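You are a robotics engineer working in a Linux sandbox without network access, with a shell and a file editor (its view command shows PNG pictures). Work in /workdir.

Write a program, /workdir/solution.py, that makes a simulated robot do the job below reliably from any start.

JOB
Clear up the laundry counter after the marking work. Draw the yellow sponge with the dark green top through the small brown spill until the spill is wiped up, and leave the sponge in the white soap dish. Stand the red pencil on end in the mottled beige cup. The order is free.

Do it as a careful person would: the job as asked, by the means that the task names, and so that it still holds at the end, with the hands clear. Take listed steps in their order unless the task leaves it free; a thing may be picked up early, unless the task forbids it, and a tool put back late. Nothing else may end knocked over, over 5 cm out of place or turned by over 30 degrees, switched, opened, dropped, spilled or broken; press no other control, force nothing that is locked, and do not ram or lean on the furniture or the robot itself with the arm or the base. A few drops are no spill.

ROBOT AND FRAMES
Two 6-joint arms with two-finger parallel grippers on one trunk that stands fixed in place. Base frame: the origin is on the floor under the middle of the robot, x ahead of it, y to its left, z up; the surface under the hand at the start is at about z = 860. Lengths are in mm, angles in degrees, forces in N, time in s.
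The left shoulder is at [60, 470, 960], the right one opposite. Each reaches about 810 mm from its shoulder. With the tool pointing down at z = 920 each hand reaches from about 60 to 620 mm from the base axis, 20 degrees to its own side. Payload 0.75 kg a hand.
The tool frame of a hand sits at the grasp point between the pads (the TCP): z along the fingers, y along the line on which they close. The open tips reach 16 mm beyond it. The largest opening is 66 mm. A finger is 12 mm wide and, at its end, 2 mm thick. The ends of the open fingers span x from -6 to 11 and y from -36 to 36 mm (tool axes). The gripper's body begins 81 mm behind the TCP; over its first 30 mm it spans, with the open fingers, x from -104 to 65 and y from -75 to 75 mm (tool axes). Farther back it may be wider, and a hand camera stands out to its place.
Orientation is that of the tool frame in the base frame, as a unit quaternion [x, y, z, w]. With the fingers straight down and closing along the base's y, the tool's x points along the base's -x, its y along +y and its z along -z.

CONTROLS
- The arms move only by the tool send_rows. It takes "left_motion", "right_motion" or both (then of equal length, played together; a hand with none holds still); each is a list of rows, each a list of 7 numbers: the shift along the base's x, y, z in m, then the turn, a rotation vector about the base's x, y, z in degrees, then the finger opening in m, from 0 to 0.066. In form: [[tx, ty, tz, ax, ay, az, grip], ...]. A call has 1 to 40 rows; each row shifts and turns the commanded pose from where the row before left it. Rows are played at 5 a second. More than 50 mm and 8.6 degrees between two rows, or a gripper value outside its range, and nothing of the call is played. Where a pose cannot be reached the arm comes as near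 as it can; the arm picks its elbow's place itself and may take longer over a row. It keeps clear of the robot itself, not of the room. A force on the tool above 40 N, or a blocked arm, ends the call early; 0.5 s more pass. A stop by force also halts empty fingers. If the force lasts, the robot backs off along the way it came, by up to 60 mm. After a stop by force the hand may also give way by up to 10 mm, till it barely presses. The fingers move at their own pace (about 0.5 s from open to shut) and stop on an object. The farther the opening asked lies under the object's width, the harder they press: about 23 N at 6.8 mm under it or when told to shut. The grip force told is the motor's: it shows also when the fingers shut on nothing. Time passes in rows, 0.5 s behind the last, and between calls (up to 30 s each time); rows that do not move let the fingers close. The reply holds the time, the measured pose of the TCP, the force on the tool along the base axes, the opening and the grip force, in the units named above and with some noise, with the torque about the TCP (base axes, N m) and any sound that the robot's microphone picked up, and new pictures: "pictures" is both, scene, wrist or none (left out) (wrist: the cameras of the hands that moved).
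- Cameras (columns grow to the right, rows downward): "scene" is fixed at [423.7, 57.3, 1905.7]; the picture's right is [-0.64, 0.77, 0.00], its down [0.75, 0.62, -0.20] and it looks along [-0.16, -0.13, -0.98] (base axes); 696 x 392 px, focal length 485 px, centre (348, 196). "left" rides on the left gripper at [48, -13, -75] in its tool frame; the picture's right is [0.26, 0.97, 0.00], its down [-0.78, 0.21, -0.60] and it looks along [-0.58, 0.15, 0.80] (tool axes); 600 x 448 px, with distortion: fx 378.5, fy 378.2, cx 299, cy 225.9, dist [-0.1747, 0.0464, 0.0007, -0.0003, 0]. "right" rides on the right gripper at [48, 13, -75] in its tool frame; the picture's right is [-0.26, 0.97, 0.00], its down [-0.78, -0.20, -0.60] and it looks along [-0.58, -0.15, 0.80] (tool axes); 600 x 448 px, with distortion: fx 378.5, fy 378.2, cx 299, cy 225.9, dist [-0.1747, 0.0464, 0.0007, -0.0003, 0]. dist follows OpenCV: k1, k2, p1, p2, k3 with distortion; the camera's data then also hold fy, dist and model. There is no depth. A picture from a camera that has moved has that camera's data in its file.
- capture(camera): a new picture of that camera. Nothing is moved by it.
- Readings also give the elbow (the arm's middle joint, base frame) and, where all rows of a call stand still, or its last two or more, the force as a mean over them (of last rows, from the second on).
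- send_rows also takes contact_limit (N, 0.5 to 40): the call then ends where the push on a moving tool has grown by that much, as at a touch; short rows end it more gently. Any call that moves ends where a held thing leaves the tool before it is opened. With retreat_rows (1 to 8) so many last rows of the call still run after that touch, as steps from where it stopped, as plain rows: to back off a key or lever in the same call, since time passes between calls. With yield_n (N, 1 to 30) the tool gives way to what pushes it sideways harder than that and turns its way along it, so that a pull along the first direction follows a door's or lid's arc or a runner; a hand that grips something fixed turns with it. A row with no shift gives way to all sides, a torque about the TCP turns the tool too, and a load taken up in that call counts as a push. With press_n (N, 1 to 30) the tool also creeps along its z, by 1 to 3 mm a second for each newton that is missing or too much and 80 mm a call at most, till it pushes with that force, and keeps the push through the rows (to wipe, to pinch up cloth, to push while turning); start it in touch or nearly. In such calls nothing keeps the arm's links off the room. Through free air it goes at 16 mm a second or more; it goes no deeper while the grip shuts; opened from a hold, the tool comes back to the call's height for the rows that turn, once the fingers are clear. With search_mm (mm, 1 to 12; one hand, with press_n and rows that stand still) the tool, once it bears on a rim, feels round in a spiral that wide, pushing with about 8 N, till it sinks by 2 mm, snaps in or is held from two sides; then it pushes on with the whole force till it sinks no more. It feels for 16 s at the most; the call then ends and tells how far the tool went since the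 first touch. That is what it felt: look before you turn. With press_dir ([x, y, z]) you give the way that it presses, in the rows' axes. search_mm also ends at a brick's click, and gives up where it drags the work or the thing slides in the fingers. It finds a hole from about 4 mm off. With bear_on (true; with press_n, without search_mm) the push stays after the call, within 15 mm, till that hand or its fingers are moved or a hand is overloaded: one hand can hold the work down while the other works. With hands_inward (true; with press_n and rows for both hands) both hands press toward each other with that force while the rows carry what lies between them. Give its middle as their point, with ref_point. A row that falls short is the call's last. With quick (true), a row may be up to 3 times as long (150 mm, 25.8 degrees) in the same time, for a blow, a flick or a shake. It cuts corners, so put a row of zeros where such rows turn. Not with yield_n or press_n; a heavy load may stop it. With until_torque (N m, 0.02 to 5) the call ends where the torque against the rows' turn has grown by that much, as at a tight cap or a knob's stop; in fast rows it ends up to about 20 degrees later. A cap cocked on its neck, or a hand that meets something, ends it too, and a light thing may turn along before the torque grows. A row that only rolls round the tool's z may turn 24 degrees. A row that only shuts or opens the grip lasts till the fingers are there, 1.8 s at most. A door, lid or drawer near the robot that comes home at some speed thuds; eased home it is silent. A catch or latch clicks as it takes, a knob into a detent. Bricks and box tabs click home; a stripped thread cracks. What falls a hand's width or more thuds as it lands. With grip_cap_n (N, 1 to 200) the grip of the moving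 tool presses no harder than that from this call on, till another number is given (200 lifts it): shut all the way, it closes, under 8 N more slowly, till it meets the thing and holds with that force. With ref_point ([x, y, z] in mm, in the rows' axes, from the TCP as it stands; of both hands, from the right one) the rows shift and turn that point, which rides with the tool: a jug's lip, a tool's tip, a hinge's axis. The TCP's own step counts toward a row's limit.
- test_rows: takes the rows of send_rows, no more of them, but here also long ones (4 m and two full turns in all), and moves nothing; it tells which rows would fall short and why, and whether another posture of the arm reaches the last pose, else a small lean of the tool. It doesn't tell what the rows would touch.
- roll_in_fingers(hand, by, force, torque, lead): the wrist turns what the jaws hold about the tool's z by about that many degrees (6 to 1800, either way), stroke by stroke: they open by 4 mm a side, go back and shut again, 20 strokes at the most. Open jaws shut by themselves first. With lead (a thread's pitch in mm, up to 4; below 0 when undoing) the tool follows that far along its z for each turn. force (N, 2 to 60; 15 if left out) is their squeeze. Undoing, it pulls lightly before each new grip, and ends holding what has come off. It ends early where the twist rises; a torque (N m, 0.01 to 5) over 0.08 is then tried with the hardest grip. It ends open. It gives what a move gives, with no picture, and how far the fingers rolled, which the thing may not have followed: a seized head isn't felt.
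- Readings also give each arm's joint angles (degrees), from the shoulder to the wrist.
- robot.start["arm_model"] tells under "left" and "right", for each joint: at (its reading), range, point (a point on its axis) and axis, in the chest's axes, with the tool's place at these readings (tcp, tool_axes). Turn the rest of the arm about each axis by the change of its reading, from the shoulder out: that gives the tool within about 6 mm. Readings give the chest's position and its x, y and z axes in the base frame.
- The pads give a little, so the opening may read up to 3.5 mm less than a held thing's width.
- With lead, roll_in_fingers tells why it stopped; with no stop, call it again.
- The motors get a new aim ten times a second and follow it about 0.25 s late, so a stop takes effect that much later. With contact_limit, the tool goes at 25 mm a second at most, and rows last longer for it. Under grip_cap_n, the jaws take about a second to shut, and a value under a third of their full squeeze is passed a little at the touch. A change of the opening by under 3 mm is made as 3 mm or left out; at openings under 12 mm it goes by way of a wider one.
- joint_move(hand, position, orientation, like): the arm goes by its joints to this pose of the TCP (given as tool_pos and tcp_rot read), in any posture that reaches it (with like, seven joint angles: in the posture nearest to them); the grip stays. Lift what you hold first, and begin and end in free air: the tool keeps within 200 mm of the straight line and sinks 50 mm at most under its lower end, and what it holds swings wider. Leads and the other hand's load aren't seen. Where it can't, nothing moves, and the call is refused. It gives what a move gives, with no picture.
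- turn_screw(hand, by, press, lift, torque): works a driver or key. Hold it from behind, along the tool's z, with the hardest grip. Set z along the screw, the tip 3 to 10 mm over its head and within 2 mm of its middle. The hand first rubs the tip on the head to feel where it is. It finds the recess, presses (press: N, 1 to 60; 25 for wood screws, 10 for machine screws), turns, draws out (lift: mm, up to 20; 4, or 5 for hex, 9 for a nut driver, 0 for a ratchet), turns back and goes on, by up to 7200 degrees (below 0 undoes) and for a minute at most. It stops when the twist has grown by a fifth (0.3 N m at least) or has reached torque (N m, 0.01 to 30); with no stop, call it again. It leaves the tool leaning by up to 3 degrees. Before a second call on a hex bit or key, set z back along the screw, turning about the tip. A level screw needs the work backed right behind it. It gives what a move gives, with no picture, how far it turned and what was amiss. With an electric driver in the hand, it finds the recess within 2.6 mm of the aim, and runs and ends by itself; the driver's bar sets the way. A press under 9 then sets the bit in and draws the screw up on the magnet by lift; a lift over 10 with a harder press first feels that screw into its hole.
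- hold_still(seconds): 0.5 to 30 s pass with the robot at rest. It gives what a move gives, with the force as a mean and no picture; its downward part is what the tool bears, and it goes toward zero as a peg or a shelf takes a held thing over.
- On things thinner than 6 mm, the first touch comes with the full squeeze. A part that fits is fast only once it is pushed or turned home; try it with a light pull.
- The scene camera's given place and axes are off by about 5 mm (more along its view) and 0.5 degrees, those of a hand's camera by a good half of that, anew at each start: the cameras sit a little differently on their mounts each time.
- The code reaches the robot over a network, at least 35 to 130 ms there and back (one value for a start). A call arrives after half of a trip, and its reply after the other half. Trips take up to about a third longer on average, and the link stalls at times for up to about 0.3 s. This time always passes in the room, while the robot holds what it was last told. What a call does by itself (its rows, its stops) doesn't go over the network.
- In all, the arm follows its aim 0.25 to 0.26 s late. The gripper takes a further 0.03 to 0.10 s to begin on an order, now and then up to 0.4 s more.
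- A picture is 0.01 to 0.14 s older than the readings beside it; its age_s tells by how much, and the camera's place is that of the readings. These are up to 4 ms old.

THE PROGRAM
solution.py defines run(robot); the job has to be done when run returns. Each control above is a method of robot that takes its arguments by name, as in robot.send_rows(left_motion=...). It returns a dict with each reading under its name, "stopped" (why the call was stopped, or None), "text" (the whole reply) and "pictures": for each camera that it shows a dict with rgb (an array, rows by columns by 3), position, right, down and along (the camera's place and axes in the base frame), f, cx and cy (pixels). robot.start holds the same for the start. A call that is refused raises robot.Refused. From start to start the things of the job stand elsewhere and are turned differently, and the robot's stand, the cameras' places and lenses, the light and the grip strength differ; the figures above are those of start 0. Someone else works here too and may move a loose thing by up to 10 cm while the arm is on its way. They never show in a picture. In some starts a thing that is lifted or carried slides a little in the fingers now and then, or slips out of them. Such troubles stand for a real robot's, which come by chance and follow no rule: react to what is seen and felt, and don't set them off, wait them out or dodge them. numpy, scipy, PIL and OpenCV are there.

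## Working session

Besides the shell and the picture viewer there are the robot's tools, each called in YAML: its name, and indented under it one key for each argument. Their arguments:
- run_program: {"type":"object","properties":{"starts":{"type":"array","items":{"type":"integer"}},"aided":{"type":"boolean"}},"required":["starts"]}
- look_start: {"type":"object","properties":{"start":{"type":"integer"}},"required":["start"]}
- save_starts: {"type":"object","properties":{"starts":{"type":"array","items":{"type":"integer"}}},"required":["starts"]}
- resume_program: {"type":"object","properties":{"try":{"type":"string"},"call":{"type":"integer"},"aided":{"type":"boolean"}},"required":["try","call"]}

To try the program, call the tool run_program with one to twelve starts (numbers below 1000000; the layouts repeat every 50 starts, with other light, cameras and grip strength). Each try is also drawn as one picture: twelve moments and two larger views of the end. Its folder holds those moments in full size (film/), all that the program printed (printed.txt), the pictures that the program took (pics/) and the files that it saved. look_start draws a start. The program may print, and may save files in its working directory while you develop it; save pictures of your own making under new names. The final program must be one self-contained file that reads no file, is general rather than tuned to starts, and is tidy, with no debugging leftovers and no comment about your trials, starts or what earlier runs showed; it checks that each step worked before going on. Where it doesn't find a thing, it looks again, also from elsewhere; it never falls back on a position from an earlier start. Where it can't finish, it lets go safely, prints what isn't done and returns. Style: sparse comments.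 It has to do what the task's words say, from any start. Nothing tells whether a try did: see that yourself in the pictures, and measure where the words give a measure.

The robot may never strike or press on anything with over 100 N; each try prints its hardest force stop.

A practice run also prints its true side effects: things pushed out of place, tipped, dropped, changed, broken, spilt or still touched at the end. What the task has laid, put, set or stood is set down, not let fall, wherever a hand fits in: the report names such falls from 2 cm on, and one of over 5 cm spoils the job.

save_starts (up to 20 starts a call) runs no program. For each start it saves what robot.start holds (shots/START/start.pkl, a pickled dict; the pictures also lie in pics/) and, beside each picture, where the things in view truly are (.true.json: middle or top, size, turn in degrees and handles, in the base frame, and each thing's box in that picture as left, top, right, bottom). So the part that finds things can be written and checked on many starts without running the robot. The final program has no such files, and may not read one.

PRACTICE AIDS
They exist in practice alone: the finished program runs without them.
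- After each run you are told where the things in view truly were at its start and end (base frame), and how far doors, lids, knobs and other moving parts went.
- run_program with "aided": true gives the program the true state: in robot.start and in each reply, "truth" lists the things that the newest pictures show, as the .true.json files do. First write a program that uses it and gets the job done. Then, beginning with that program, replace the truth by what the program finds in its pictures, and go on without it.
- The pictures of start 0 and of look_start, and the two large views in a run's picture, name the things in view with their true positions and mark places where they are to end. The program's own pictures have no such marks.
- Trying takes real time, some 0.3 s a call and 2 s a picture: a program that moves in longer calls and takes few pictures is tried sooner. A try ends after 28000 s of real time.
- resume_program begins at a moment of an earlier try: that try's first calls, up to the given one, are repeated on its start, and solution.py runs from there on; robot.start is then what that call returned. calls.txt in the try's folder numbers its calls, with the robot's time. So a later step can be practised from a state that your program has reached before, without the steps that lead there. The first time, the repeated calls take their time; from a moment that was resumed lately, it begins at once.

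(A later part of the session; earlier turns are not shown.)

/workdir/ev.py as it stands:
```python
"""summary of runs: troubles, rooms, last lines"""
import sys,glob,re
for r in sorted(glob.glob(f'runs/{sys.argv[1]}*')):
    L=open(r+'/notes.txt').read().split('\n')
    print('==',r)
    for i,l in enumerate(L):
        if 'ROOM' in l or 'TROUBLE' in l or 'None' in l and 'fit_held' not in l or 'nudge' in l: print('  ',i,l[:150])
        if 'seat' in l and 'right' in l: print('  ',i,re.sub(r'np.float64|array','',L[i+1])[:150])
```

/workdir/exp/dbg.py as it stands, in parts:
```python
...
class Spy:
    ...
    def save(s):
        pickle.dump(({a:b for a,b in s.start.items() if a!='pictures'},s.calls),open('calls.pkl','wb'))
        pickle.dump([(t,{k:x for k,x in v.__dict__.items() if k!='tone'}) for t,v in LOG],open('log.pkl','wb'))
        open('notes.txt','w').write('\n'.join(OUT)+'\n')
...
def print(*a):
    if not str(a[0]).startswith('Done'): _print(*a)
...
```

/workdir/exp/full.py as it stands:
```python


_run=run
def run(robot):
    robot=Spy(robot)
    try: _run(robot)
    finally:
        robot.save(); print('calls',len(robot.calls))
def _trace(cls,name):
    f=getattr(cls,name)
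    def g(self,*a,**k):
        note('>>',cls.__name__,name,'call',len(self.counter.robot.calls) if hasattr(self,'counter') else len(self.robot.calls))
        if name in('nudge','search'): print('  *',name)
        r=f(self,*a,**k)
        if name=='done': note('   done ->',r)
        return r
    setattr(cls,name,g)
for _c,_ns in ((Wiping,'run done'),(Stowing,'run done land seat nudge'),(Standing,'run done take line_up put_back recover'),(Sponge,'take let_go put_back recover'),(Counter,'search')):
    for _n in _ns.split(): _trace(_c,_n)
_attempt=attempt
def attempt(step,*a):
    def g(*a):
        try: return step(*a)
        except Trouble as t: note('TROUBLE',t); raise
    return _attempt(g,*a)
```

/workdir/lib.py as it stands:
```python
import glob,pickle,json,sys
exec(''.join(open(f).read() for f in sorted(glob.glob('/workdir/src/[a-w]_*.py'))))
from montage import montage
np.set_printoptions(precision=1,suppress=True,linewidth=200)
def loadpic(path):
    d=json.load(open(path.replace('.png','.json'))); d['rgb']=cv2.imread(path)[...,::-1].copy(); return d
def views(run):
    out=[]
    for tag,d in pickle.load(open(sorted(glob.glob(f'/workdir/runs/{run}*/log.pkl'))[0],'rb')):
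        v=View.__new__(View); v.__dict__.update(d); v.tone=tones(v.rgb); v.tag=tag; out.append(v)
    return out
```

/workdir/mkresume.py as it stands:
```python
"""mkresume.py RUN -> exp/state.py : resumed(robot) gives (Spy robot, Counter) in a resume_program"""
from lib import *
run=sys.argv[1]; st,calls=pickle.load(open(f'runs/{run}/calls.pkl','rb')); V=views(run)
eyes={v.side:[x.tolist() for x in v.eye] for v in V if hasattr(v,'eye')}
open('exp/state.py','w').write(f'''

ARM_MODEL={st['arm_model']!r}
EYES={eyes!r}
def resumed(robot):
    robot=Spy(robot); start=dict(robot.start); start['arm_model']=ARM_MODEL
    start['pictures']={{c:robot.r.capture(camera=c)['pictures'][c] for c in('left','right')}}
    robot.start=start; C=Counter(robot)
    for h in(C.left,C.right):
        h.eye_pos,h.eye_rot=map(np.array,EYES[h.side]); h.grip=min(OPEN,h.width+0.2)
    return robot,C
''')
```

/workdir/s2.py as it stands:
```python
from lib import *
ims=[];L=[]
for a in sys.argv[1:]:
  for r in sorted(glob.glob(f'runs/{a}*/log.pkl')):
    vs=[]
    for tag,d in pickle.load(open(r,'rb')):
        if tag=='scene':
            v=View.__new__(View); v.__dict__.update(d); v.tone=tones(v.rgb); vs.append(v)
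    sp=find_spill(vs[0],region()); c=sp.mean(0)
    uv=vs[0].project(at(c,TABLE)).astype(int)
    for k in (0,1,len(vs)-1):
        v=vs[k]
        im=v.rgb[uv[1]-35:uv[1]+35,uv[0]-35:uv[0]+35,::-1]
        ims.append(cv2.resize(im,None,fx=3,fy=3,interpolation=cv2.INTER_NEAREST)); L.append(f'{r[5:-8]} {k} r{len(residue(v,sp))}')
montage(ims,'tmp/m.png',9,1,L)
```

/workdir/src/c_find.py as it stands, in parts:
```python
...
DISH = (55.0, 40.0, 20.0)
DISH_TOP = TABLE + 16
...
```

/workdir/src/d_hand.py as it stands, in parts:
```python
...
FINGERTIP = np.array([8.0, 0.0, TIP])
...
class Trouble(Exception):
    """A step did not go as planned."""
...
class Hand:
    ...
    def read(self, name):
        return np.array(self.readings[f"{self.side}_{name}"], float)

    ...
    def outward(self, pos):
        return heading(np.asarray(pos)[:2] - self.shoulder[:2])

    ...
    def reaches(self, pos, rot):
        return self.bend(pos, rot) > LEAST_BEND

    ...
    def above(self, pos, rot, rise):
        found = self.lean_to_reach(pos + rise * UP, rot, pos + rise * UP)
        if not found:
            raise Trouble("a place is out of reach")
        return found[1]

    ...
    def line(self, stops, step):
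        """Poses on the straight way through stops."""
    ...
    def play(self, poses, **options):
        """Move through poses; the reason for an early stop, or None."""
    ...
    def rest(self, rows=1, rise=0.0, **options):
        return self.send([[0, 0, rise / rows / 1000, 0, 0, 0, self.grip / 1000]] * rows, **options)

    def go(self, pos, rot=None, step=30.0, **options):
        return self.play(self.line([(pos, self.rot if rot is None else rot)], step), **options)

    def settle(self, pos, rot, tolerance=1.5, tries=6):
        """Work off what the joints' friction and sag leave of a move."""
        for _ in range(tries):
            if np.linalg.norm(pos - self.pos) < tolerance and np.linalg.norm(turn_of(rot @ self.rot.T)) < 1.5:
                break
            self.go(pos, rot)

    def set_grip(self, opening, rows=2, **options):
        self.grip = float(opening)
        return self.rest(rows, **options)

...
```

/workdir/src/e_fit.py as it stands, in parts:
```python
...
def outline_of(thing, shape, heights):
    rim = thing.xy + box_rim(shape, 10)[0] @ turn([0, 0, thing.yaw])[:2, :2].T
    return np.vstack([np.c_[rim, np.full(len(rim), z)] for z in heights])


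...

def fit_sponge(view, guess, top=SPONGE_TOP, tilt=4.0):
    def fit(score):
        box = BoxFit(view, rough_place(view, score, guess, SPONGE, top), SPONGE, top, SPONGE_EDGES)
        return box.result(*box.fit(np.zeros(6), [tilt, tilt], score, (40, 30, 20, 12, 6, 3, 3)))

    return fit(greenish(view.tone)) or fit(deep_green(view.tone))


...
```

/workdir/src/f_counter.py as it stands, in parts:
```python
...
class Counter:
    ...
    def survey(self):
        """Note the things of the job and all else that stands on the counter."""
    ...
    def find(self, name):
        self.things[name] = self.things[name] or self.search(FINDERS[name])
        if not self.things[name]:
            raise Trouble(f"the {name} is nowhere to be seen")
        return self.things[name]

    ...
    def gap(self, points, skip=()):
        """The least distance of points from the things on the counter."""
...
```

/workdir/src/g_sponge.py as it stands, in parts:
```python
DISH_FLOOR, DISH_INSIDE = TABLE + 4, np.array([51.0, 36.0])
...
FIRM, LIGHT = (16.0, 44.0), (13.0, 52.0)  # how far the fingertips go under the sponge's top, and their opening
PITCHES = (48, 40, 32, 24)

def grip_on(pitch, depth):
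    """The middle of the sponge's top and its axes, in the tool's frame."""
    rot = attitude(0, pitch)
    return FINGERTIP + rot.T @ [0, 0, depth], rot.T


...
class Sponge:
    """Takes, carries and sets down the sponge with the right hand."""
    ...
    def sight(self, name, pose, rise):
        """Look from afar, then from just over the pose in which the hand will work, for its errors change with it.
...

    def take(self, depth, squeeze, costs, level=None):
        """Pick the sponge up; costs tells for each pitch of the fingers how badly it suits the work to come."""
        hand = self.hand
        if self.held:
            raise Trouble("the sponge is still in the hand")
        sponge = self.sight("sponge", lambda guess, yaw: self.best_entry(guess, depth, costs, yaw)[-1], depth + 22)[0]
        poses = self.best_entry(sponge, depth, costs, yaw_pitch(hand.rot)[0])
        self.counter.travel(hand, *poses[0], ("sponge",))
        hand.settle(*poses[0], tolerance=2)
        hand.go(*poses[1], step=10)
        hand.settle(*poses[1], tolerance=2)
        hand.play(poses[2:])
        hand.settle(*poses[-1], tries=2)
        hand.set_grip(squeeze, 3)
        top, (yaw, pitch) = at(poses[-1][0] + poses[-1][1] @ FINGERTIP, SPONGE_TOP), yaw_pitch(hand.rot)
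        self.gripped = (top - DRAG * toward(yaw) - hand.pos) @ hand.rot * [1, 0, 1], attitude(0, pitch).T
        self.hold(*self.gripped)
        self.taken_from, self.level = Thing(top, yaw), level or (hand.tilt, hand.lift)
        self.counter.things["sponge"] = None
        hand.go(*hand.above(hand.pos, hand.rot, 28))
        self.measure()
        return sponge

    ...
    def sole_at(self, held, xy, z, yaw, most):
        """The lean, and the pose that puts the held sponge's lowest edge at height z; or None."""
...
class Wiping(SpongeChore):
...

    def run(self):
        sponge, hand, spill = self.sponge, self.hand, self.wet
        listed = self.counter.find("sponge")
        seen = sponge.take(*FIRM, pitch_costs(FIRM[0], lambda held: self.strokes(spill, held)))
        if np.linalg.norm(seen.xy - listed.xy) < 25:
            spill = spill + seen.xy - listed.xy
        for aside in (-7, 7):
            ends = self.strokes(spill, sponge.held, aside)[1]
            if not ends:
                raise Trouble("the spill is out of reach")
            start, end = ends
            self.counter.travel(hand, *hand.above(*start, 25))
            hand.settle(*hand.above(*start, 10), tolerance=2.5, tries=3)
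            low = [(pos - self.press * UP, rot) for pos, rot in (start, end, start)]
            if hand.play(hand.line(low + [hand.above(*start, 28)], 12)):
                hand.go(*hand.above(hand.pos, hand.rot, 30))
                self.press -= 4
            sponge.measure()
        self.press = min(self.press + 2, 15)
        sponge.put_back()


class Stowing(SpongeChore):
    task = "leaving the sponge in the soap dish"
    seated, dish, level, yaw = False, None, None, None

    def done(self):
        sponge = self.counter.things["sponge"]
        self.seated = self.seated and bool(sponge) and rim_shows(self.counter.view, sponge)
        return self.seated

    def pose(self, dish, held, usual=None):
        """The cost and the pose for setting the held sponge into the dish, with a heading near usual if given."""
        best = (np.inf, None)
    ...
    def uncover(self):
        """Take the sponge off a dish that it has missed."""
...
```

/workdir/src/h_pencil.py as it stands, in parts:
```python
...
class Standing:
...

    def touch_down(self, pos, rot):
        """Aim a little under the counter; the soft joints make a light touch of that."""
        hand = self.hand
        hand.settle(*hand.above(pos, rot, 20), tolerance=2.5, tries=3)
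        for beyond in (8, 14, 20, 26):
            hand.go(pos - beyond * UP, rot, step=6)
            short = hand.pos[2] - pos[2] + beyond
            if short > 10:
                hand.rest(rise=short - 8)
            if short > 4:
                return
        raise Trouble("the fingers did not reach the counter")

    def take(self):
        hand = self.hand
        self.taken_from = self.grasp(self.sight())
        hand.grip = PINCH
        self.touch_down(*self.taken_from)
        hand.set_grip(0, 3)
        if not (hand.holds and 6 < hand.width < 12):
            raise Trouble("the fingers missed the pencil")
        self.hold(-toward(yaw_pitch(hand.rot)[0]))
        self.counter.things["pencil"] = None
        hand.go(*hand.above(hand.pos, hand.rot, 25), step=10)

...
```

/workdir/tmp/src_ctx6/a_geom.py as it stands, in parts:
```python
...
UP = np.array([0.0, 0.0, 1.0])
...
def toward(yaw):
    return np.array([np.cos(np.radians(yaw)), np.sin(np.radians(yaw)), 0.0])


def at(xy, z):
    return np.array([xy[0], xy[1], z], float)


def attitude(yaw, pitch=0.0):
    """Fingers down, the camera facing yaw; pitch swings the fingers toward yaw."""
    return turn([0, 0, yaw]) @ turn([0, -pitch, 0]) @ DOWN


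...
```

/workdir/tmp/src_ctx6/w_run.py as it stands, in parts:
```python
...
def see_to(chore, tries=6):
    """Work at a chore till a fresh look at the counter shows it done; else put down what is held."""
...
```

run_program:
  starts: [2,3,5,9,12,17,18,19,20,21]

```text
start 2: the program ran to its end; ended at 219 s after 107 calls; force stops 0; side effects: none; picture: runs/030_start2/film.png
truly, at the start (base frame, mm): sponge middle [364.0, -131.0, 876.0]; soap dish middle [601.0, -198.0, 868.0], turned -21.0 degrees; eye pencil middle [314.0, 135.0, 864.0], turned -14.0 degrees; brush cup middle [404.0, 377.0, 905.0], turned 159.0 degrees; green wiping cloth middle [412.0, -372.0, 863.0], its own corners [[313.0, -268.0, 863.0], [307.0, -466.0, 863.0], [506.0, -472.0, 864.0], [512.0, -275.0, 865.0]], 100% lying open
truly, at the end (base frame, mm): sponge middle [601.0, -197.0, 880.0]; soap dish middle [601.0, -198.0, 868.0], turned -21.0 degrees; eye pencil middle [409.0, 369.0, 925.0], turned 30.0 degrees; brush cup middle [404.0, 377.0, 905.0], turned 159.0 degrees; green wiping cloth middle [412.0, -372.0, 863.0], its own corners [[313.0, -268.0, 863.0], [307.0, -466.0, 863.0], [506.0, -472.0, 864.0], [512.0, -275.0, 865.0]], 100% lying open; mixing cup middle [420.0, 650.0, 903.0], turned -90.0 degrees; towel warmer door middle [577.0, -611.0, 1059.0], turned to 0.0 degrees (shut 0.0, open 110.0); ultrasonic cleaner lid middle [608.0, 410.0, 984.0], turned to -0.0 degrees (shut 0.0, open 105.0); ultrasonic cleaner middle [592.0, 410.0, 920.0], turned -90.0 degrees
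truly, parts that move: ultrasonic cleaner lid turns from 0 (shut) to 105 (open) degrees: -0 at the start, -0 to -0 on the way, -0 at the end; ultrasonic cleaner start button slides from 0 (shut) to 4 (open) mm: -0 at the start, -0 to -0 on the way, -0 at the end; towel warmer door turns from 0 (shut) to 110 (open) degrees: 0 at the start, 0 to 0 on the way, 0 at the end; hand vacuum power button slides from 0 (shut) to 2 (open) mm: -0 at the start, -0 to -0 on the way, -0 at the end; cleaning cupboard right door turns from 0 (shut) to 100 (open) degrees: 0 at the start, 0 to 0 on the way, 0 at the end; battery charger spring contact slides from 0 (shut) to 4 (open) mm: -0 at the start, -0 to -0 on the way, -0 at the end; glass cleaner spray trigger turns from 0 (shut) to 24 (open) degrees: -0 at the start, -0 to -0 on the way, -0 at the end; sensor soap dispenser switch turns from -11 (shut) to 11 (open) degrees: -11 at the start, -11 to -11 on the way, -11 at the end
calls 107

start 3: the program ran to its end; ended at 202 s after 103 calls; force stops 0; side effects: none; picture: runs/030_start3/film.png
truly, at the start (base frame, mm): sponge middle [391.0, -100.0, 876.0]; soap dish middle [529.0, -221.0, 868.0], turned -105.0 degrees; eye pencil middle [490.0, 125.0, 864.0], turned -97.0 degrees; brush cup middle [394.0, 211.0, 905.0], turned 16.0 degrees; ultrasonic cleaner start button middle [521.0, 320.0, 909.0], slid to -0.0 (shut 0.0, open 4.0); ultrasonic cleaner lid middle [608.0, 360.0, 984.0], turned to -0.0 degrees (shut 0.0, open 105.0)
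truly, at the end (base frame, mm): sponge middle [527.0, -221.0, 880.0]; soap dish middle [529.0, -221.0, 868.0], turned -105.0 degrees; eye pencil middle [393.0, 193.0, 931.0], turned 14.0 degrees; brush cup middle [394.0, 211.0, 905.0], turned 16.0 degrees; mixing cup middle [420.0, 600.0, 903.0], turned -90.0 degrees; green wiping cloth middle [412.0, -422.0, 863.0], its own corners [[313.0, -318.0, 863.0], [307.0, -516.0, 863.0], [506.0, -522.0, 864.0], [512.0, -325.0, 865.0]], 100% lying open; ultrasonic cleaner start button middle [521.0, 320.0, 909.0], slid to -0.0 (shut 0.0, open 4.0); towel warmer door middle [577.0, -661.0, 1059.0], turned to 0.0 degrees (shut 0.0, open 110.0); ultrasonic cleaner lid middle [608.0, 360.0, 984.0], turned to -0.0 degrees (shut 0.0, open 105.0)
truly, parts that move: ultrasonic cleaner start button slides from 0 (shut) to 4 (open) mm: -0 at the start, -0 to -0 on the way, -0 at the end; ultrasonic cleaner lid turns from 0 (shut) to 105 (open) degrees: -0 at the start, -0 to -0 on the way, -0 at the end; towel warmer door turns from 0 (shut) to 110 (open) degrees: 0 at the start, 0 to 0 on the way, 0 at the end; hand vacuum power button slides from 0 (shut) to 2 (open) mm: -0 at the start, -0 to -0 on the way, -0 at the end; cleaning cupboard right door turns from 0 (shut) to 100 (open) degrees: 0 at the start, 0 to 0 on the way, 0 at the end; battery charger spring contact slides from 0 (shut) to 4 (open) mm: -0 at the start, -0 to -0 on the way, -0 at the end
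calls 103

start 5: the program ran to its end; ended at 202 s after 110 calls; force stops 0; side effects: none; picture: runs/030_start5/film.png
truly, at the start (base frame, mm): sponge middle [410.0, -4.0, 876.0]; soap dish middle [548.0, -257.0, 868.0], turned 157.0 degrees; eye pencil middle [381.0, 158.0, 864.0], turned -113.0 degrees; brush cup middle [565.0, 187.0, 905.0], turned 49.0 degrees; ultrasonic cleaner start button middle [571.0, 320.0, 909.0], slid to -0.0 (shut 0.0, open 4.0); green wiping cloth middle [462.0, -422.0, 863.0], its own corners [[363.0, -318.0, 863.0], [357.0, -516.0, 863.0], [556.0, -522.0, 864.0], [562.0, -325.0, 865.0]], 100% lying open
truly, at the end (base frame, mm): sponge middle [547.0, -258.0, 880.0]; soap dish middle [548.0, -257.0, 868.0], turned 157.0 degrees; eye pencil middle [550.0, 199.0, 931.0], turned -95.0 degrees; brush cup middle [565.0, 187.0, 905.0], turned 49.0 degrees; mixing cup middle [470.0, 600.0, 903.0], turned -90.0 degrees; green wiping cloth middle [462.0, -422.0, 863.0], its own corners [[363.0, -318.0, 863.0], [357.0, -516.0, 863.0], [556.0, -522.0, 864.0], [562.0, -325.0, 865.0]], 100% lying open; ultrasonic cleaner start button middle [571.0, 320.0, 909.0], slid to -0.0 (shut 0.0, open 4.0)
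truly, parts that move: ultrasonic cleaner start button slides from 0 (shut) to 4 (open) mm: -0 at the start, -0 to -0 on the way, -0 at the end; ultrasonic cleaner lid turns from 0 (shut) to 105 (open) degrees: -0 at the start, -0 to -0 on the way, -0 at the end; towel warmer door turns from 0 (shut) to 110 (open) degrees: 0 at the start, 0 to 0 on the way, 0 at the end; battery charger spring contact slides from 0 (shut) to 4 (open) mm: -0 at the start, -0 to -0 on the way, -0 at the end; hand vacuum power button slides from 0 (shut) to 2 (open) mm: -0 at the start, -0 to -0 on the way, -0 at the end
calls 110

start 9: the program ran to its end; ended at 199 s after 104 calls; force stops 0; side effects: none; picture: runs/030_start9/film.png
truly, at the start (base frame, mm): sponge middle [384.0, -139.0, 876.0]; soap dish middle [604.0, -171.0, 868.0], turned 60.0 degrees; eye pencil middle [325.0, 64.0, 864.0], turned -4.0 degrees; brush cup middle [334.0, 213.0, 905.0], turned 112.0 degrees; green wiping cloth middle [412.0, -372.0, 863.0], its own corners [[313.0, -268.0, 863.0], [307.0, -466.0, 863.0], [506.0, -472.0, 864.0], [512.0, -275.0, 865.0]], 100% lying open
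truly, at the end (base frame, mm): sponge middle [602.0, -172.0, 880.0]; soap dish middle [604.0, -171.0, 868.0], turned 60.0 degrees; eye pencil middle [331.0, 195.0, 931.0], turned 4.0 degrees; brush cup middle [334.0, 213.0, 905.0], turned 113.0 degrees; green wiping cloth middle [412.0, -372.0, 863.0], its own corners [[313.0, -268.0, 863.0], [307.0, -466.0, 863.0], [506.0, -472.0, 864.0], [512.0, -275.0, 865.0]], 100% lying open; towel warmer door middle [577.0, -611.0, 1059.0], turned to 0.0 degrees (shut 0.0, open 110.0)
truly, parts that move: ultrasonic cleaner lid turns from 0 (shut) to 105 (open) degrees: -0 at the start, -0 to -0 on the way, -0 at the end; ultrasonic cleaner start button slides from 0 (shut) to 4 (open) mm: -0 at the start, -0 to -0 on the way, -0 at the end; towel warmer door turns from 0 (shut) to 110 (open) degrees: 0 at the start, 0 to 0 on the way, 0 at the end; hand vacuum power button slides from 0 (shut) to 2 (open) mm: -0 at the start, -0 to -0 on the way, -0 at the end; battery charger spring contact slides from 0 (shut) to 4 (open) mm: -0 at the start, -0 to -0 on the way, -0 at the end; cleaning cupboard right door turns from 0 (shut) to 100 (open) degrees: 0 at the start, 0 to 0 on the way, 0 at the end
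calls 104

start 12: the program ran to its end; ended at 214 s after 116 calls; force stops 0; side effects: none; picture: runs/030_start12/film.png
truly, at the start (base frame, mm): sponge middle [378.0, -141.0, 876.0]; soap dish middle [595.0, -360.0, 868.0], turned -141.0 degrees; eye pencil middle [353.0, 46.0, 864.0], turned 22.0 degrees; brush cup middle [367.0, 225.0, 905.0], turned -106.0 degrees; ultrasonic cleaner start button middle [521.0, 270.0, 909.0], slid to -0.0 (shut 0.0, open 4.0); ultrasonic cleaner lid middle [608.0, 310.0, 984.0], turned to -0.0 degrees (shut 0.0, open 105.0)
truly, at the end (base frame, mm): sponge middle [595.0, -362.0, 880.0]; soap dish middle [595.0, -360.0, 868.0], turned -141.0 degrees; eye pencil middle [364.0, 205.0, 931.0], turned -3.0 degrees; brush cup middle [367.0, 225.0, 905.0], turned -106.0 degrees; mixing cup middle [420.0, 550.0, 903.0], turned -90.0 degrees; green wiping cloth middle [412.0, -472.0, 863.0], its own corners [[313.0, -368.0, 863.0], [307.0, -566.0, 863.0], [506.0, -572.0, 864.0], [512.0, -375.0, 865.0]], 100% lying open; towel warmer door middle [577.0, -711.0, 1059.0], turned to 0.0 degrees (shut 0.0, open 110.0); ultrasonic cleaner lid middle [608.0, 310.0, 984.0], turned to -0.0 degrees (shut 0.0, open 105.0)
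truly, parts that move: ultrasonic cleaner start button slides from 0 (shut) to 4 (open) mm: -0 at the start, -0 to -0 on the way, -0 at the end; ultrasonic cleaner lid turns from 0 (shut) to 105 (open) degrees: -0 at the start, -0 to -0 on the way, -0 at the end; towel warmer door turns from 0 (shut) to 110 (open) degrees: 0 at the start, 0 to 0 on the way, 0 at the end; hand vacuum power button slides from 0 (shut) to 2 (open) mm: -0 at the start, -0 to -0 on the way, -0 at the end; battery charger spring contact slides from 0 (shut) to 4 (open) mm: -0 at the start, -0 to -0 on the way, -0 at the end; laundry chest top drawer slides from 0 (shut) to 420 (open) mm: 0 at the start, 0 to 0 on the way, 0 at the end
calls 116

start 17: the program ran to its end; ended at 196 s after 104 calls; force stops 0; side effects: none; picture: runs/030_start17/film.png
truly, at the start (base frame, mm): sponge middle [339.0, -193.0, 876.0]; soap dish middle [544.0, -196.0, 868.0], turned -171.0 degrees; eye pencil middle [353.0, 98.0, 864.0], turned 135.0 degrees; brush cup middle [512.0, 216.0, 905.0], turned 40.0 degrees; green wiping cloth middle [412.0, -422.0, 863.0], its own corners [[313.0, -318.0, 863.0], [307.0, -516.0, 863.0], [506.0, -522.0, 864.0], [512.0, -325.0, 865.0]], 100% lying open; ultrasonic cleaner start button middle [521.0, 320.0, 909.0], slid to -0.0 (shut 0.0, open 4.0); ultrasonic cleaner lid middle [608.0, 360.0, 984.0], turned to -0.0 degrees (shut 0.0, open 105.0)
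truly, at the end (base frame, mm): sponge middle [544.0, -193.0, 880.0]; soap dish middle [544.0, -196.0, 868.0], turned -171.0 degrees; eye pencil middle [520.0, 213.0, 923.0], turned -86.0 degrees; brush cup middle [512.0, 216.0, 905.0], turned 40.0 degrees; green wiping cloth middle [412.0, -422.0, 863.0], its own corners [[313.0, -318.0, 863.0], [307.0, -516.0, 863.0], [506.0, -522.0, 864.0], [512.0, -325.0, 865.0]], 100% lying open; mixing cup middle [420.0, 600.0, 903.0], turned -90.0 degrees; ultrasonic cleaner start button middle [521.0, 320.0, 909.0], slid to -0.0 (shut 0.0, open 4.0); towel warmer door middle [577.0, -661.0, 1059.0], turned to 0.0 degrees (shut 0.0, open 110.0); ultrasonic cleaner lid middle [608.0, 360.0, 984.0], turned to -0.0 degrees (shut 0.0, open 105.0)
truly, parts that move: ultrasonic cleaner start button slides from 0 (shut) to 4 (open) mm: -0 at the start, -0 to -0 on the way, -0 at the end; ultrasonic cleaner lid turns from 0 (shut) to 105 (open) degrees: -0 at the start, -0 to -0 on the way, -0 at the end; towel warmer door turns from 0 (shut) to 110 (open) degrees: 0 at the start, 0 to 0 on the way, 0 at the end; hand vacuum power button slides from 0 (shut) to 2 (open) mm: -0 at the start, -0 to -0 on the way, -0 at the end; battery charger spring contact slides from 0 (shut) to 4 (open) mm: -0 at the start, -0 to -0 on the way, -0 at the end
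calls 104

start 18: the program ran to its end; ended at 209 s after 106 calls; force stops 0; side effects: none; picture: runs/030_start18/film.png
truly, at the start (base frame, mm): sponge middle [348.0, -151.0, 876.0]; soap dish middle [515.0, -280.0, 868.0], turned -125.0 degrees; eye pencil middle [343.0, 79.0, 864.0], turned -60.0 degrees; brush cup middle [478.0, 100.0, 905.0], turned -43.0 degrees; ultrasonic cleaner start button middle [521.0, 270.0, 909.0], slid to -0.0 (shut 0.0, open 4.0); green wiping cloth middle [412.0, -472.0, 863.0], its own corners [[313.0, -368.0, 863.0], [307.0, -566.0, 863.0], [506.0, -572.0, 864.0], [512.0, -375.0, 865.0]], 100% lying open; ultrasonic cleaner lid middle [608.0, 310.0, 984.0], turned to -0.0 degrees (shut 0.0, open 105.0)
truly, at the end (base frame, mm): sponge middle [516.0, -281.0, 880.0]; soap dish middle [515.0, -280.0, 868.0], turned -125.0 degrees; eye pencil middle [479.0, 101.0, 933.0], turned 67.0 degrees; brush cup middle [478.0, 100.0, 905.0], turned -43.0 degrees; mixing cup middle [420.0, 550.0, 903.0], turned -90.0 degrees; green wiping cloth middle [412.0, -472.0, 863.0], its own corners [[313.0, -368.0, 863.0], [307.0, -566.0, 863.0], [506.0, -572.0, 864.0], [512.0, -375.0, 865.0]], 100% lying open; ultrasonic cleaner start button middle [521.0, 270.0, 909.0], slid to -0.0 (shut 0.0, open 4.0); towel warmer door middle [577.0, -711.0, 1059.0], turned to 0.0 degrees (shut 0.0, open 110.0); ultrasonic cleaner lid middle [608.0, 310.0, 984.0], turned to -0.0 degrees (shut 0.0, open 105.0)
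truly, parts that move: ultrasonic cleaner start button slides from 0 (shut) to 4 (open) mm: -0 at the start, -0 to -0 on the way, -0 at the end; ultrasonic cleaner lid turns from 0 (shut) to 105 (open) degrees: -0 at the start, -0 to -0 on the way, -0 at the end; towel warmer door turns from 0 (shut) to 110 (open) degrees: 0 at the start, 0 to 0 on the way, 0 at the end; battery charger spring contact slides from 0 (shut) to 4 (open) mm: -0 at the start, -0 to -0 on the way, -0 at the end; hand vacuum power button slides from 0 (shut) to 2 (open) mm: -0 at the start, -0 to -0 on the way, -0 at the end; cleaning cupboard right door turns from 0 (shut) to 100 (open) degrees: 0 at the start, 0 to 0 on the way, 0 at the end
calls 106

start 19: the program ran to its end; ended at 197 s after 103 calls; force stops 0; side effects: none; picture: runs/030_start19/film.png
truly, at the start (base frame, mm): sponge middle [413.0, -89.0, 876.0]; soap dish middle [557.0, -218.0, 868.0], turned 16.0 degrees; eye pencil middle [532.0, 156.0, 864.0], turned 10.0 degrees; brush cup middle [342.0, 279.0, 905.0], turned 73.0 degrees; ultrasonic cleaner start button middle [521.0, 320.0, 909.0], slid to -0.0 (shut 0.0, open 4.0); green wiping cloth middle [412.0, -422.0, 863.0], its own corners [[313.0, -318.0, 863.0], [307.0, -516.0, 863.0], [506.0, -522.0, 864.0], [512.0, -325.0, 865.0]], 100% lying open; ultrasonic cleaner lid middle [608.0, 360.0, 984.0], turned to -0.0 degrees (shut 0.0, open 105.0)
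truly, at the end (base frame, mm): sponge middle [559.0, -216.0, 880.0]; soap dish middle [557.0, -218.0, 868.0], turned 16.0 degrees; eye pencil middle [343.0, 260.0, 930.0], turned -6.0 degrees; brush cup middle [342.0, 279.0, 905.0], turned 73.0 degrees; green wiping cloth middle [412.0, -422.0, 863.0], its own corners [[313.0, -318.0, 863.0], [307.0, -516.0, 863.0], [506.0, -522.0, 864.0], [512.0, -325.0, 865.0]], 100% lying open; ultrasonic cleaner start button middle [521.0, 320.0, 909.0], slid to -0.0 (shut 0.0, open 4.0); towel warmer door middle [577.0, -661.0, 1059.0], turned to 0.0 degrees (shut 0.0, open 110.0); ultrasonic cleaner lid middle [608.0, 360.0, 984.0], turned to -0.0 degrees (shut 0.0, open 105.0); ultrasonic cleaner middle [592.0, 360.0, 920.0], turned -90.0 degrees
truly, parts that move: ultrasonic cleaner start button slides from 0 (shut) to 4 (open) mm: -0 at the start, -0 to -0 on the way, -0 at the end; ultrasonic cleaner lid turns from 0 (shut) to 105 (open) degrees: -0 at the start, -0 to -0 on the way, -0 at the end; towel warmer door turns from 0 (shut) to 110 (open) degrees: 0 at the start, 0 to 0 on the way, 0 at the end; battery charger spring contact slides from 0 (shut) to 4 (open) mm: -0 at the start, -0 to -0 on the way, -0 at the end; hand vacuum power button slides from 0 (shut) to 2 (open) mm: -0 at the start, -0 to -0 on the way, -0 at the end
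calls 103

start 20: the program ran to its end; ended at 219 s after 110 calls; force stops 0; side effects: none; picture: runs/030_start20/film.png
truly, at the start (base frame, mm): sponge middle [328.0, -136.0, 876.0]; soap dish middle [608.0, -174.0, 868.0], turned 172.0 degrees; eye pencil middle [324.0, 142.0, 864.0], turned 15.0 degrees; brush cup middle [421.0, 257.0, 905.0], turned -51.0 degrees; ultrasonic cleaner start button middle [521.0, 270.0, 909.0], slid to -0.0 (shut 0.0, open 4.0); ultrasonic cleaner lid middle [608.0, 310.0, 984.0], turned to -0.0 degrees (shut 0.0, open 105.0)
truly, at the end (base frame, mm): sponge middle [608.0, -175.0, 880.0]; soap dish middle [608.0, -174.0, 868.0], turned 172.0 degrees; eye pencil middle [425.0, 238.0, 931.0], turned 15.0 degrees; brush cup middle [421.0, 257.0, 905.0], turned -51.0 degrees; mixing cup middle [420.0, 550.0, 903.0], turned -90.0 degrees; green wiping cloth middle [412.0, -472.0, 863.0], its own corners [[313.0, -368.0, 863.0], [307.0, -566.0, 863.0], [506.0, -572.0, 864.0], [512.0, -375.0, 865.0]], 100% lying open; ultrasonic cleaner start button middle [521.0, 270.0, 909.0], slid to -0.0 (shut 0.0, open 4.0); towel warmer door middle [577.0, -711.0, 1059.0], turned to 0.0 degrees (shut 0.0, open 110.0); ultrasonic cleaner lid middle [608.0, 310.0, 984.0], turned to -0.0 degrees (shut 0.0, open 105.0)
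truly, parts that move: ultrasonic cleaner start button slides from 0 (shut) to 4 (open) mm: -0 at the start, -0 to -0 on the way, -0 at the end; ultrasonic cleaner lid turns from 0 (shut) to 105 (open) degrees: -0 at the start, -0 to -0 on the way, -0 at the end; towel warmer door turns from 0 (shut) to 110 (open) degrees: 0 at the start, 0 to 0 on the way, 0 at the end; hand vacuum power button slides from 0 (shut) to 2 (open) mm: -0 at the start, -0 to -0 on the way, -0 at the end; battery charger spring contact slides from 0 (shut) to 4 (open) mm: -0 at the start, -0 to -0 on the way, -0 at the end; glass cleaner spray trigger turns from 0 (shut) to 24 (open) degrees: -0 at the start, -0 to -0 on the way, -0 at the end; sensor soap dispenser switch turns from -11 (shut) to 11 (open) degrees: -11 at the start, -11 to -11 on the way, -11 at the end
calls 110

start 21: the program ran to its end; ended at 201 s after 101 calls; force stops 0; side effects: none; picture: runs/030_start21/film.png
truly, at the start (base frame, mm): sponge middle [470.0, -88.0, 876.0]; soap dish middle [458.0, -229.0, 868.0], turned 12.0 degrees; eye pencil middle [338.0, 115.0, 864.0], turned -3.0 degrees; brush cup middle [382.0, 306.0, 905.0], turned 96.0 degrees; ultrasonic cleaner start button middle [521.0, 320.0, 909.0], slid to -0.0 (shut 0.0, open 4.0); green wiping cloth middle [412.0, -422.0, 863.0], its own corners [[313.0, -318.0, 863.0], [307.0, -516.0, 863.0], [506.0, -522.0, 864.0], [512.0, -325.0, 865.0]], 100% lying open; ultrasonic cleaner lid middle [608.0, 360.0, 984.0], turned to -0.0 degrees (shut 0.0, open 105.0)
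truly, at the end (base frame, mm): sponge middle [456.0, -229.0, 880.0]; soap dish middle [458.0, -229.0, 868.0], turned 12.0 degrees; eye pencil middle [387.0, 288.0, 931.0], turned 0.0 degrees; brush cup middle [382.0, 306.0, 905.0], turned 96.0 degrees; mixing cup middle [420.0, 600.0, 903.0], turned -90.0 degrees; green wiping cloth middle [412.0, -422.0, 863.0], its own corners [[313.0, -318.0, 863.0], [307.0, -516.0, 863.0], [506.0, -522.0, 864.0], [512.0, -325.0, 865.0]], 100% lying open; ultrasonic cleaner start button middle [521.0, 320.0, 909.0], slid to -0.0 (shut 0.0, open 4.0); towel warmer door middle [577.0, -661.0, 1059.0], turned to 0.0 degrees (shut 0.0, open 110.0); ultrasonic cleaner lid middle [608.0, 360.0, 984.0], turned to -0.0 degrees (shut 0.0, open 105.0)
truly, parts that move: ultrasonic cleaner start button slides from 0 (shut) to 4 (open) mm: -0 at the start, -0 to -0 on the way, -0 at the end; ultrasonic cleaner lid turns from 0 (shut) to 105 (open) degrees: -0 at the start, -0 to -0 on the way, -0 at the end; towel warmer door turns from 0 (shut) to 110 (open) degrees: 0 at the start, 0 to 0 on the way, 0 at the end; hand vacuum power button slides from 0 (shut) to 2 (open) mm: -0 at the start, -0 to -0 on the way, -0 at the end; battery charger spring contact slides from 0 (shut) to 4 (open) mm: -0 at the start, -0 to -0 on the way, -0 at the end; sensor soap dispenser switch turns from -11 (shut) to 11 (open) degrees: -11 at the start, -11 to -11 on the way, -11 at the end
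calls 101
```

```bash
cd /workdir && rm -rf tmp/src_030 && cp -r src tmp/src_030; python s2.py 030; python ev.py 030 | sed 's/ fit_sponge//' | cut -c1-130; grep -h pushed_up runs/028*/notes.txt runs/030*/notes.txt | tr '\n' ' '
```

```text
== runs/030_start12
   52      {'yaw': (37.98), 'score': (1.0), 'centre': ([ 597.4, -358. ,  894.1]), 'tilt': ([ 0.3, -0.5, -0. ])}
== runs/030_start17
   57      {'yaw': (13.31), 'score': (1.0), 'centre': ([ 545.2, -182.3,  894.4]), 'tilt': ([ 0.4, -0.4,  0. ])}
== runs/030_start18
   55      {'yaw': (54.73), 'score': (1.0), 'centre': ([ 516.5, -276.4,  895.1]), 'tilt': ([ 0.1, -0.2, -0. ])}
== runs/030_start19
   52      {'yaw': (16.43), 'score': (0.98), 'centre': ([ 563.4, -214.3,  894.1]), 'tilt': ([ 0.5, -0.6,  0. ])}
   62    ROOM sight/vantage/travel left walls -14 clutter 44
== runs/030_start2
   52      {'yaw': (156.63), 'score': (1.0), 'centre': ([ 606.2, -201.6,  893.8]), 'tilt': ([ 0.4, -0.5,  0. ])}
== runs/030_start20
   55      {'yaw': (169.37), 'score': (1.0), 'centre': ([ 610.5, -176.3,  894.6]), 'tilt': ([ 0.2, -0.6,  0. ])}
== runs/030_start21
   55      {'yaw': (8.19), 'score': (1.0), 'centre': ([ 458.3, -227.2,  893.9]), 'tilt': ([ 0.5, -0.2,  0. ])}
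== runs/030_start3
   52      {'yaw': (72.78), 'score': (1.0), 'centre': ([ 530.3, -218.3,  894.2]), 'tilt': ([ 0.3, -0.2, -0. ])}
== runs/030_start5
   52      {'yaw': (153.96), 'score': (1.0), 'centre': ([ 548.4, -257.9,  894.3]), 'tilt': ([-0.2, -0.6,  0. ])}
== runs/030_start9
   54      {'yaw': (57.42), 'score': (1.0), 'centre': ([ 606.5, -168.3,  894. ]), 'tilt': ([0.5, 0.2, 0. ])}
     pushed_up 0.0 [0. 0. 0.]      pushed_up 0.0 [0. 0. 0.]      pushed_up 0.0 [0. 0. 0.]      pushed_up 0.6 [ 0. -1.  0.]      pushed_up 0.0 [0. 0. 0.]      pushed_up 0.0 [0. 0. 0.]      pushed_up 0.0 [0. 0. 0.]      pushed_up 0.0 [0. 0. 0.]      pushed_up 0.0 [0. 0. 0.]      pushed_up 0.0 [0. 0. 0.]      pushed_up 0.0 [0. 0. 0.]      pushed_up 0.8 [1. 0. 0.]      pushed_up 0.0 [0. 0. 0.]      pushed_up 0.0 [0. 0. 0.] 
```

View /workdir/tmp/m.png

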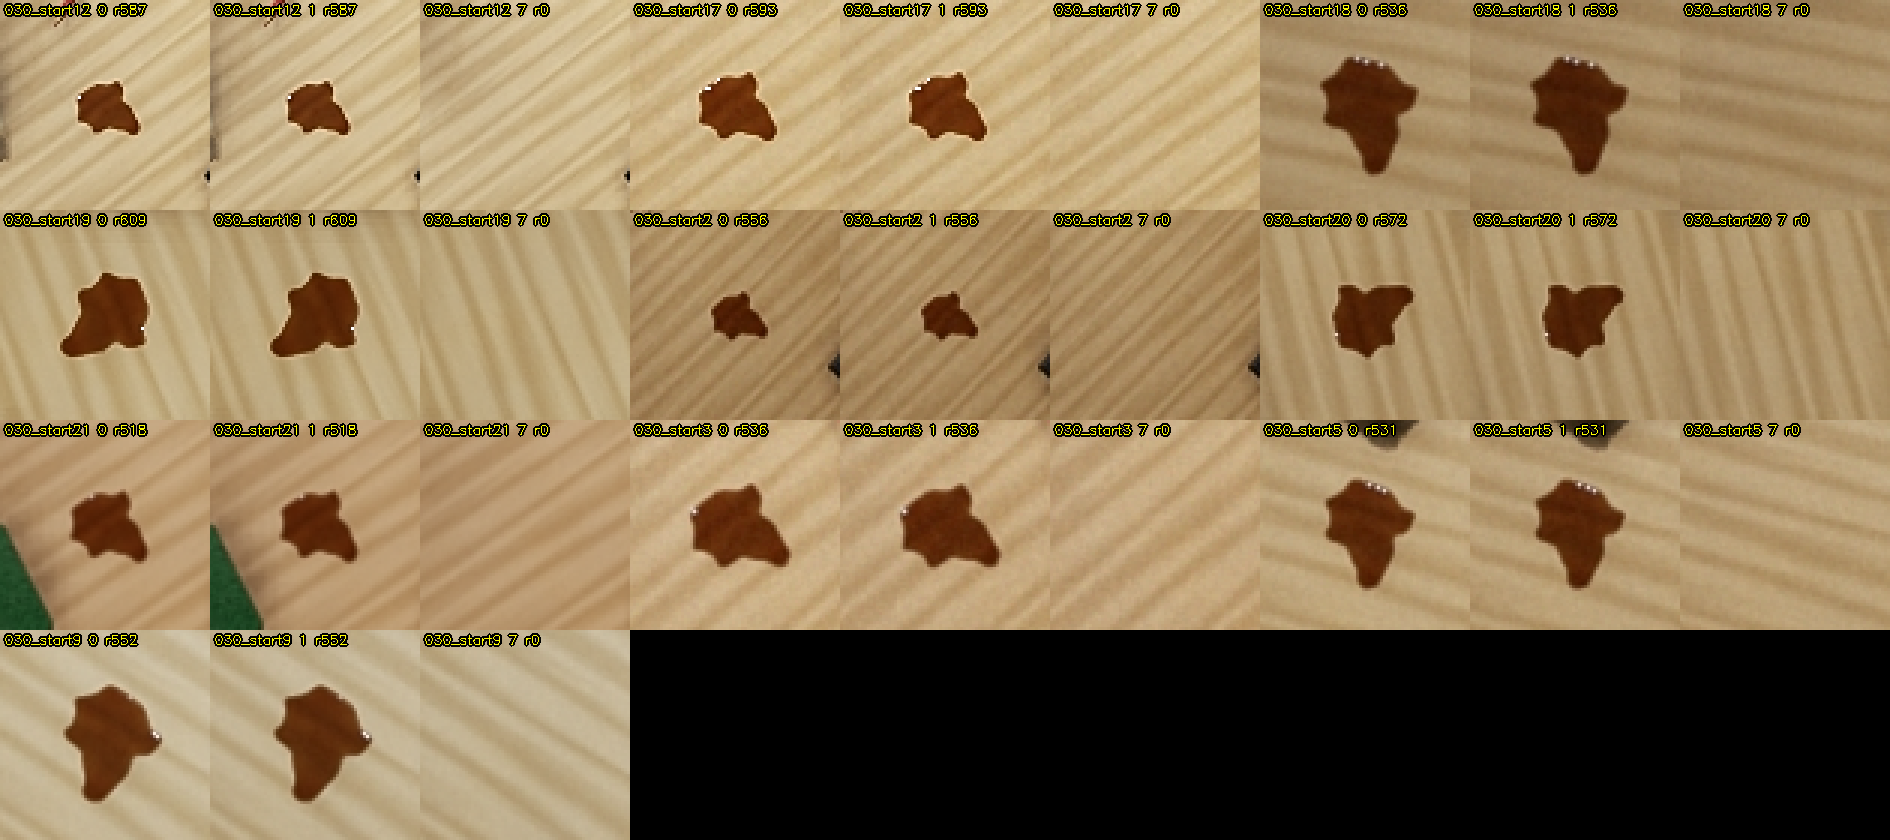

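```bash
cd /workdir && python - <<'E'
def sub(f,a,b,n=1):
    s=open(f).read(); assert s.count(a)>=1,(f,a); open(f,'w').write(s.replace(a,b) if n==0 else s.replace(a,b,n))
p='src/h_pencil.py'
s=open(p).read()
a=s.index('    def touch_down(self'); b=s.index('    def take(self')
open(p,'w').write(s[:a]+s[b:])
sub(p,"self.touch_down(*self.taken_from)","hand.touch_down(*self.taken_from)")
sub('src/d_hand.py','    def set_grip(self','''    def touch_down(self, pos, rot):
        """Aim a little under a surface; the soft joints make a light touch of that."""
        self.settle(*self.above(pos, rot, 20), tolerance=2.5, tries=3)
        for beyond in (8, 14, 20, 26):
            self.go(pos - beyond * UP, rot, step=6)
            short = self.pos[2] - pos[2] + beyond
            if short > 10:
                self.rest(rise=short - 8)
            if short > 4:
                return
        raise Trouble("the fingers did not touch down")

    def set_grip(self''')
g='src/g_sponge.py'
sub(g,'''    def run(self):
        sponge, hand = self.sponge, self.hand
        if self.dish:
            self.uncover()
''','''    def too_far(self, dish):
        return not any(self.sponge.sole_at(grip_on(pitch, LIGHT[0]), dish.xy, DISH_FLOOR + 2, dish.yaw + half, 24)
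                       for pitch in PITCHES for half in (0, 180))

    def inside(self, dish):
        """The pose with the fingertips on the near part of the dish's floor."""
        yaw = self.hand.outward(dish.xy)
        for short, pitch in ((12, 30), (12, 40), (12, 48), (20, 48), (28, 50)):
            rot = attitude(yaw, pitch)
            pos = at(dish.xy, DISH_FLOOR) - short * toward(yaw) - rot @ FINGERTIP
            if self.hand.reaches(pos, rot):
                return pos, rot
        raise Trouble("the dish is out of reach")

    def draw_near(self):
        """Slide the dish a little toward the robot, once."""
        hand, counter = self.hand, self.counter
        dish = self.sponge.sight("dish", lambda guess, yaw: self.inside(guess), 40)[0]
        (pos, rot), pull = self.inside(dish), -DRAW * toward(hand.outward(dish.xy))
        self.drawn = True
        if counter.gap(outline_of(dish, DISH, [DISH_TOP]) + pull, ("dish", "sponge")) > 0:
            hand.grip = 20.0
            hand.touch_down(pos, rot)
            low = hand.pos - 7 * UP
            hand.play(hand.line([(low, rot), (low + pull, rot), hand.above(low + pull, rot, 50)], 6))

    def run(self):
        sponge, hand = self.sponge, self.hand
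        if self.dish:
            self.uncover()
        if not self.drawn and self.too_far(self.counter.find("dish")):
            self.draw_near()
            self.counter.survey()
''')
sub(g,"    seated, dish, level, yaw = False, None, None, None\n","    seated = drawn = False\n    dish = level = yaw = None\n")
sub(g,"PITCHES = (48","DRAW = 38.0  # how far the dish may be slid\nPITCHES = (48")
sub('exp/full.py',"'run done land seat nudge'","'run done land seat nudge draw_near uncover'")
sub('exp/full.py',"('nudge','search')","('nudge','search','draw_near','tip_over')")
E
grep -n -E "TROUBLE|>> Stowing|scene" runs/028_start24/notes.txt | head; python mkresume.py 028_start24
cat > exp/e22.py <<'E'


def _run(robot):
    robot,C=resumed(robot)
    try:
        C.survey(); print({k:v and (v.xy,v.yaw) for k,v in C.things.items()})
        print(see_to(Stowing(Sponge(C))))
    finally: robot.save()
def run(robot): _run(robot)
E
./build.sh exp/dbg.py exp/full.py exp/state.py exp/e22.py
```

```text
7:6 call 11 scene
8:7 call 12 scene
30:15 call 45 scene
33:16 call 46 scene
34:>> Stowing done call 46
36:>> Stowing run call 46
41:TROUBLE the dish is not where it was
43:19 call 55 scene
44:>> Stowing done call 55
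46:>> Stowing run call 55
1908 solution.py
```

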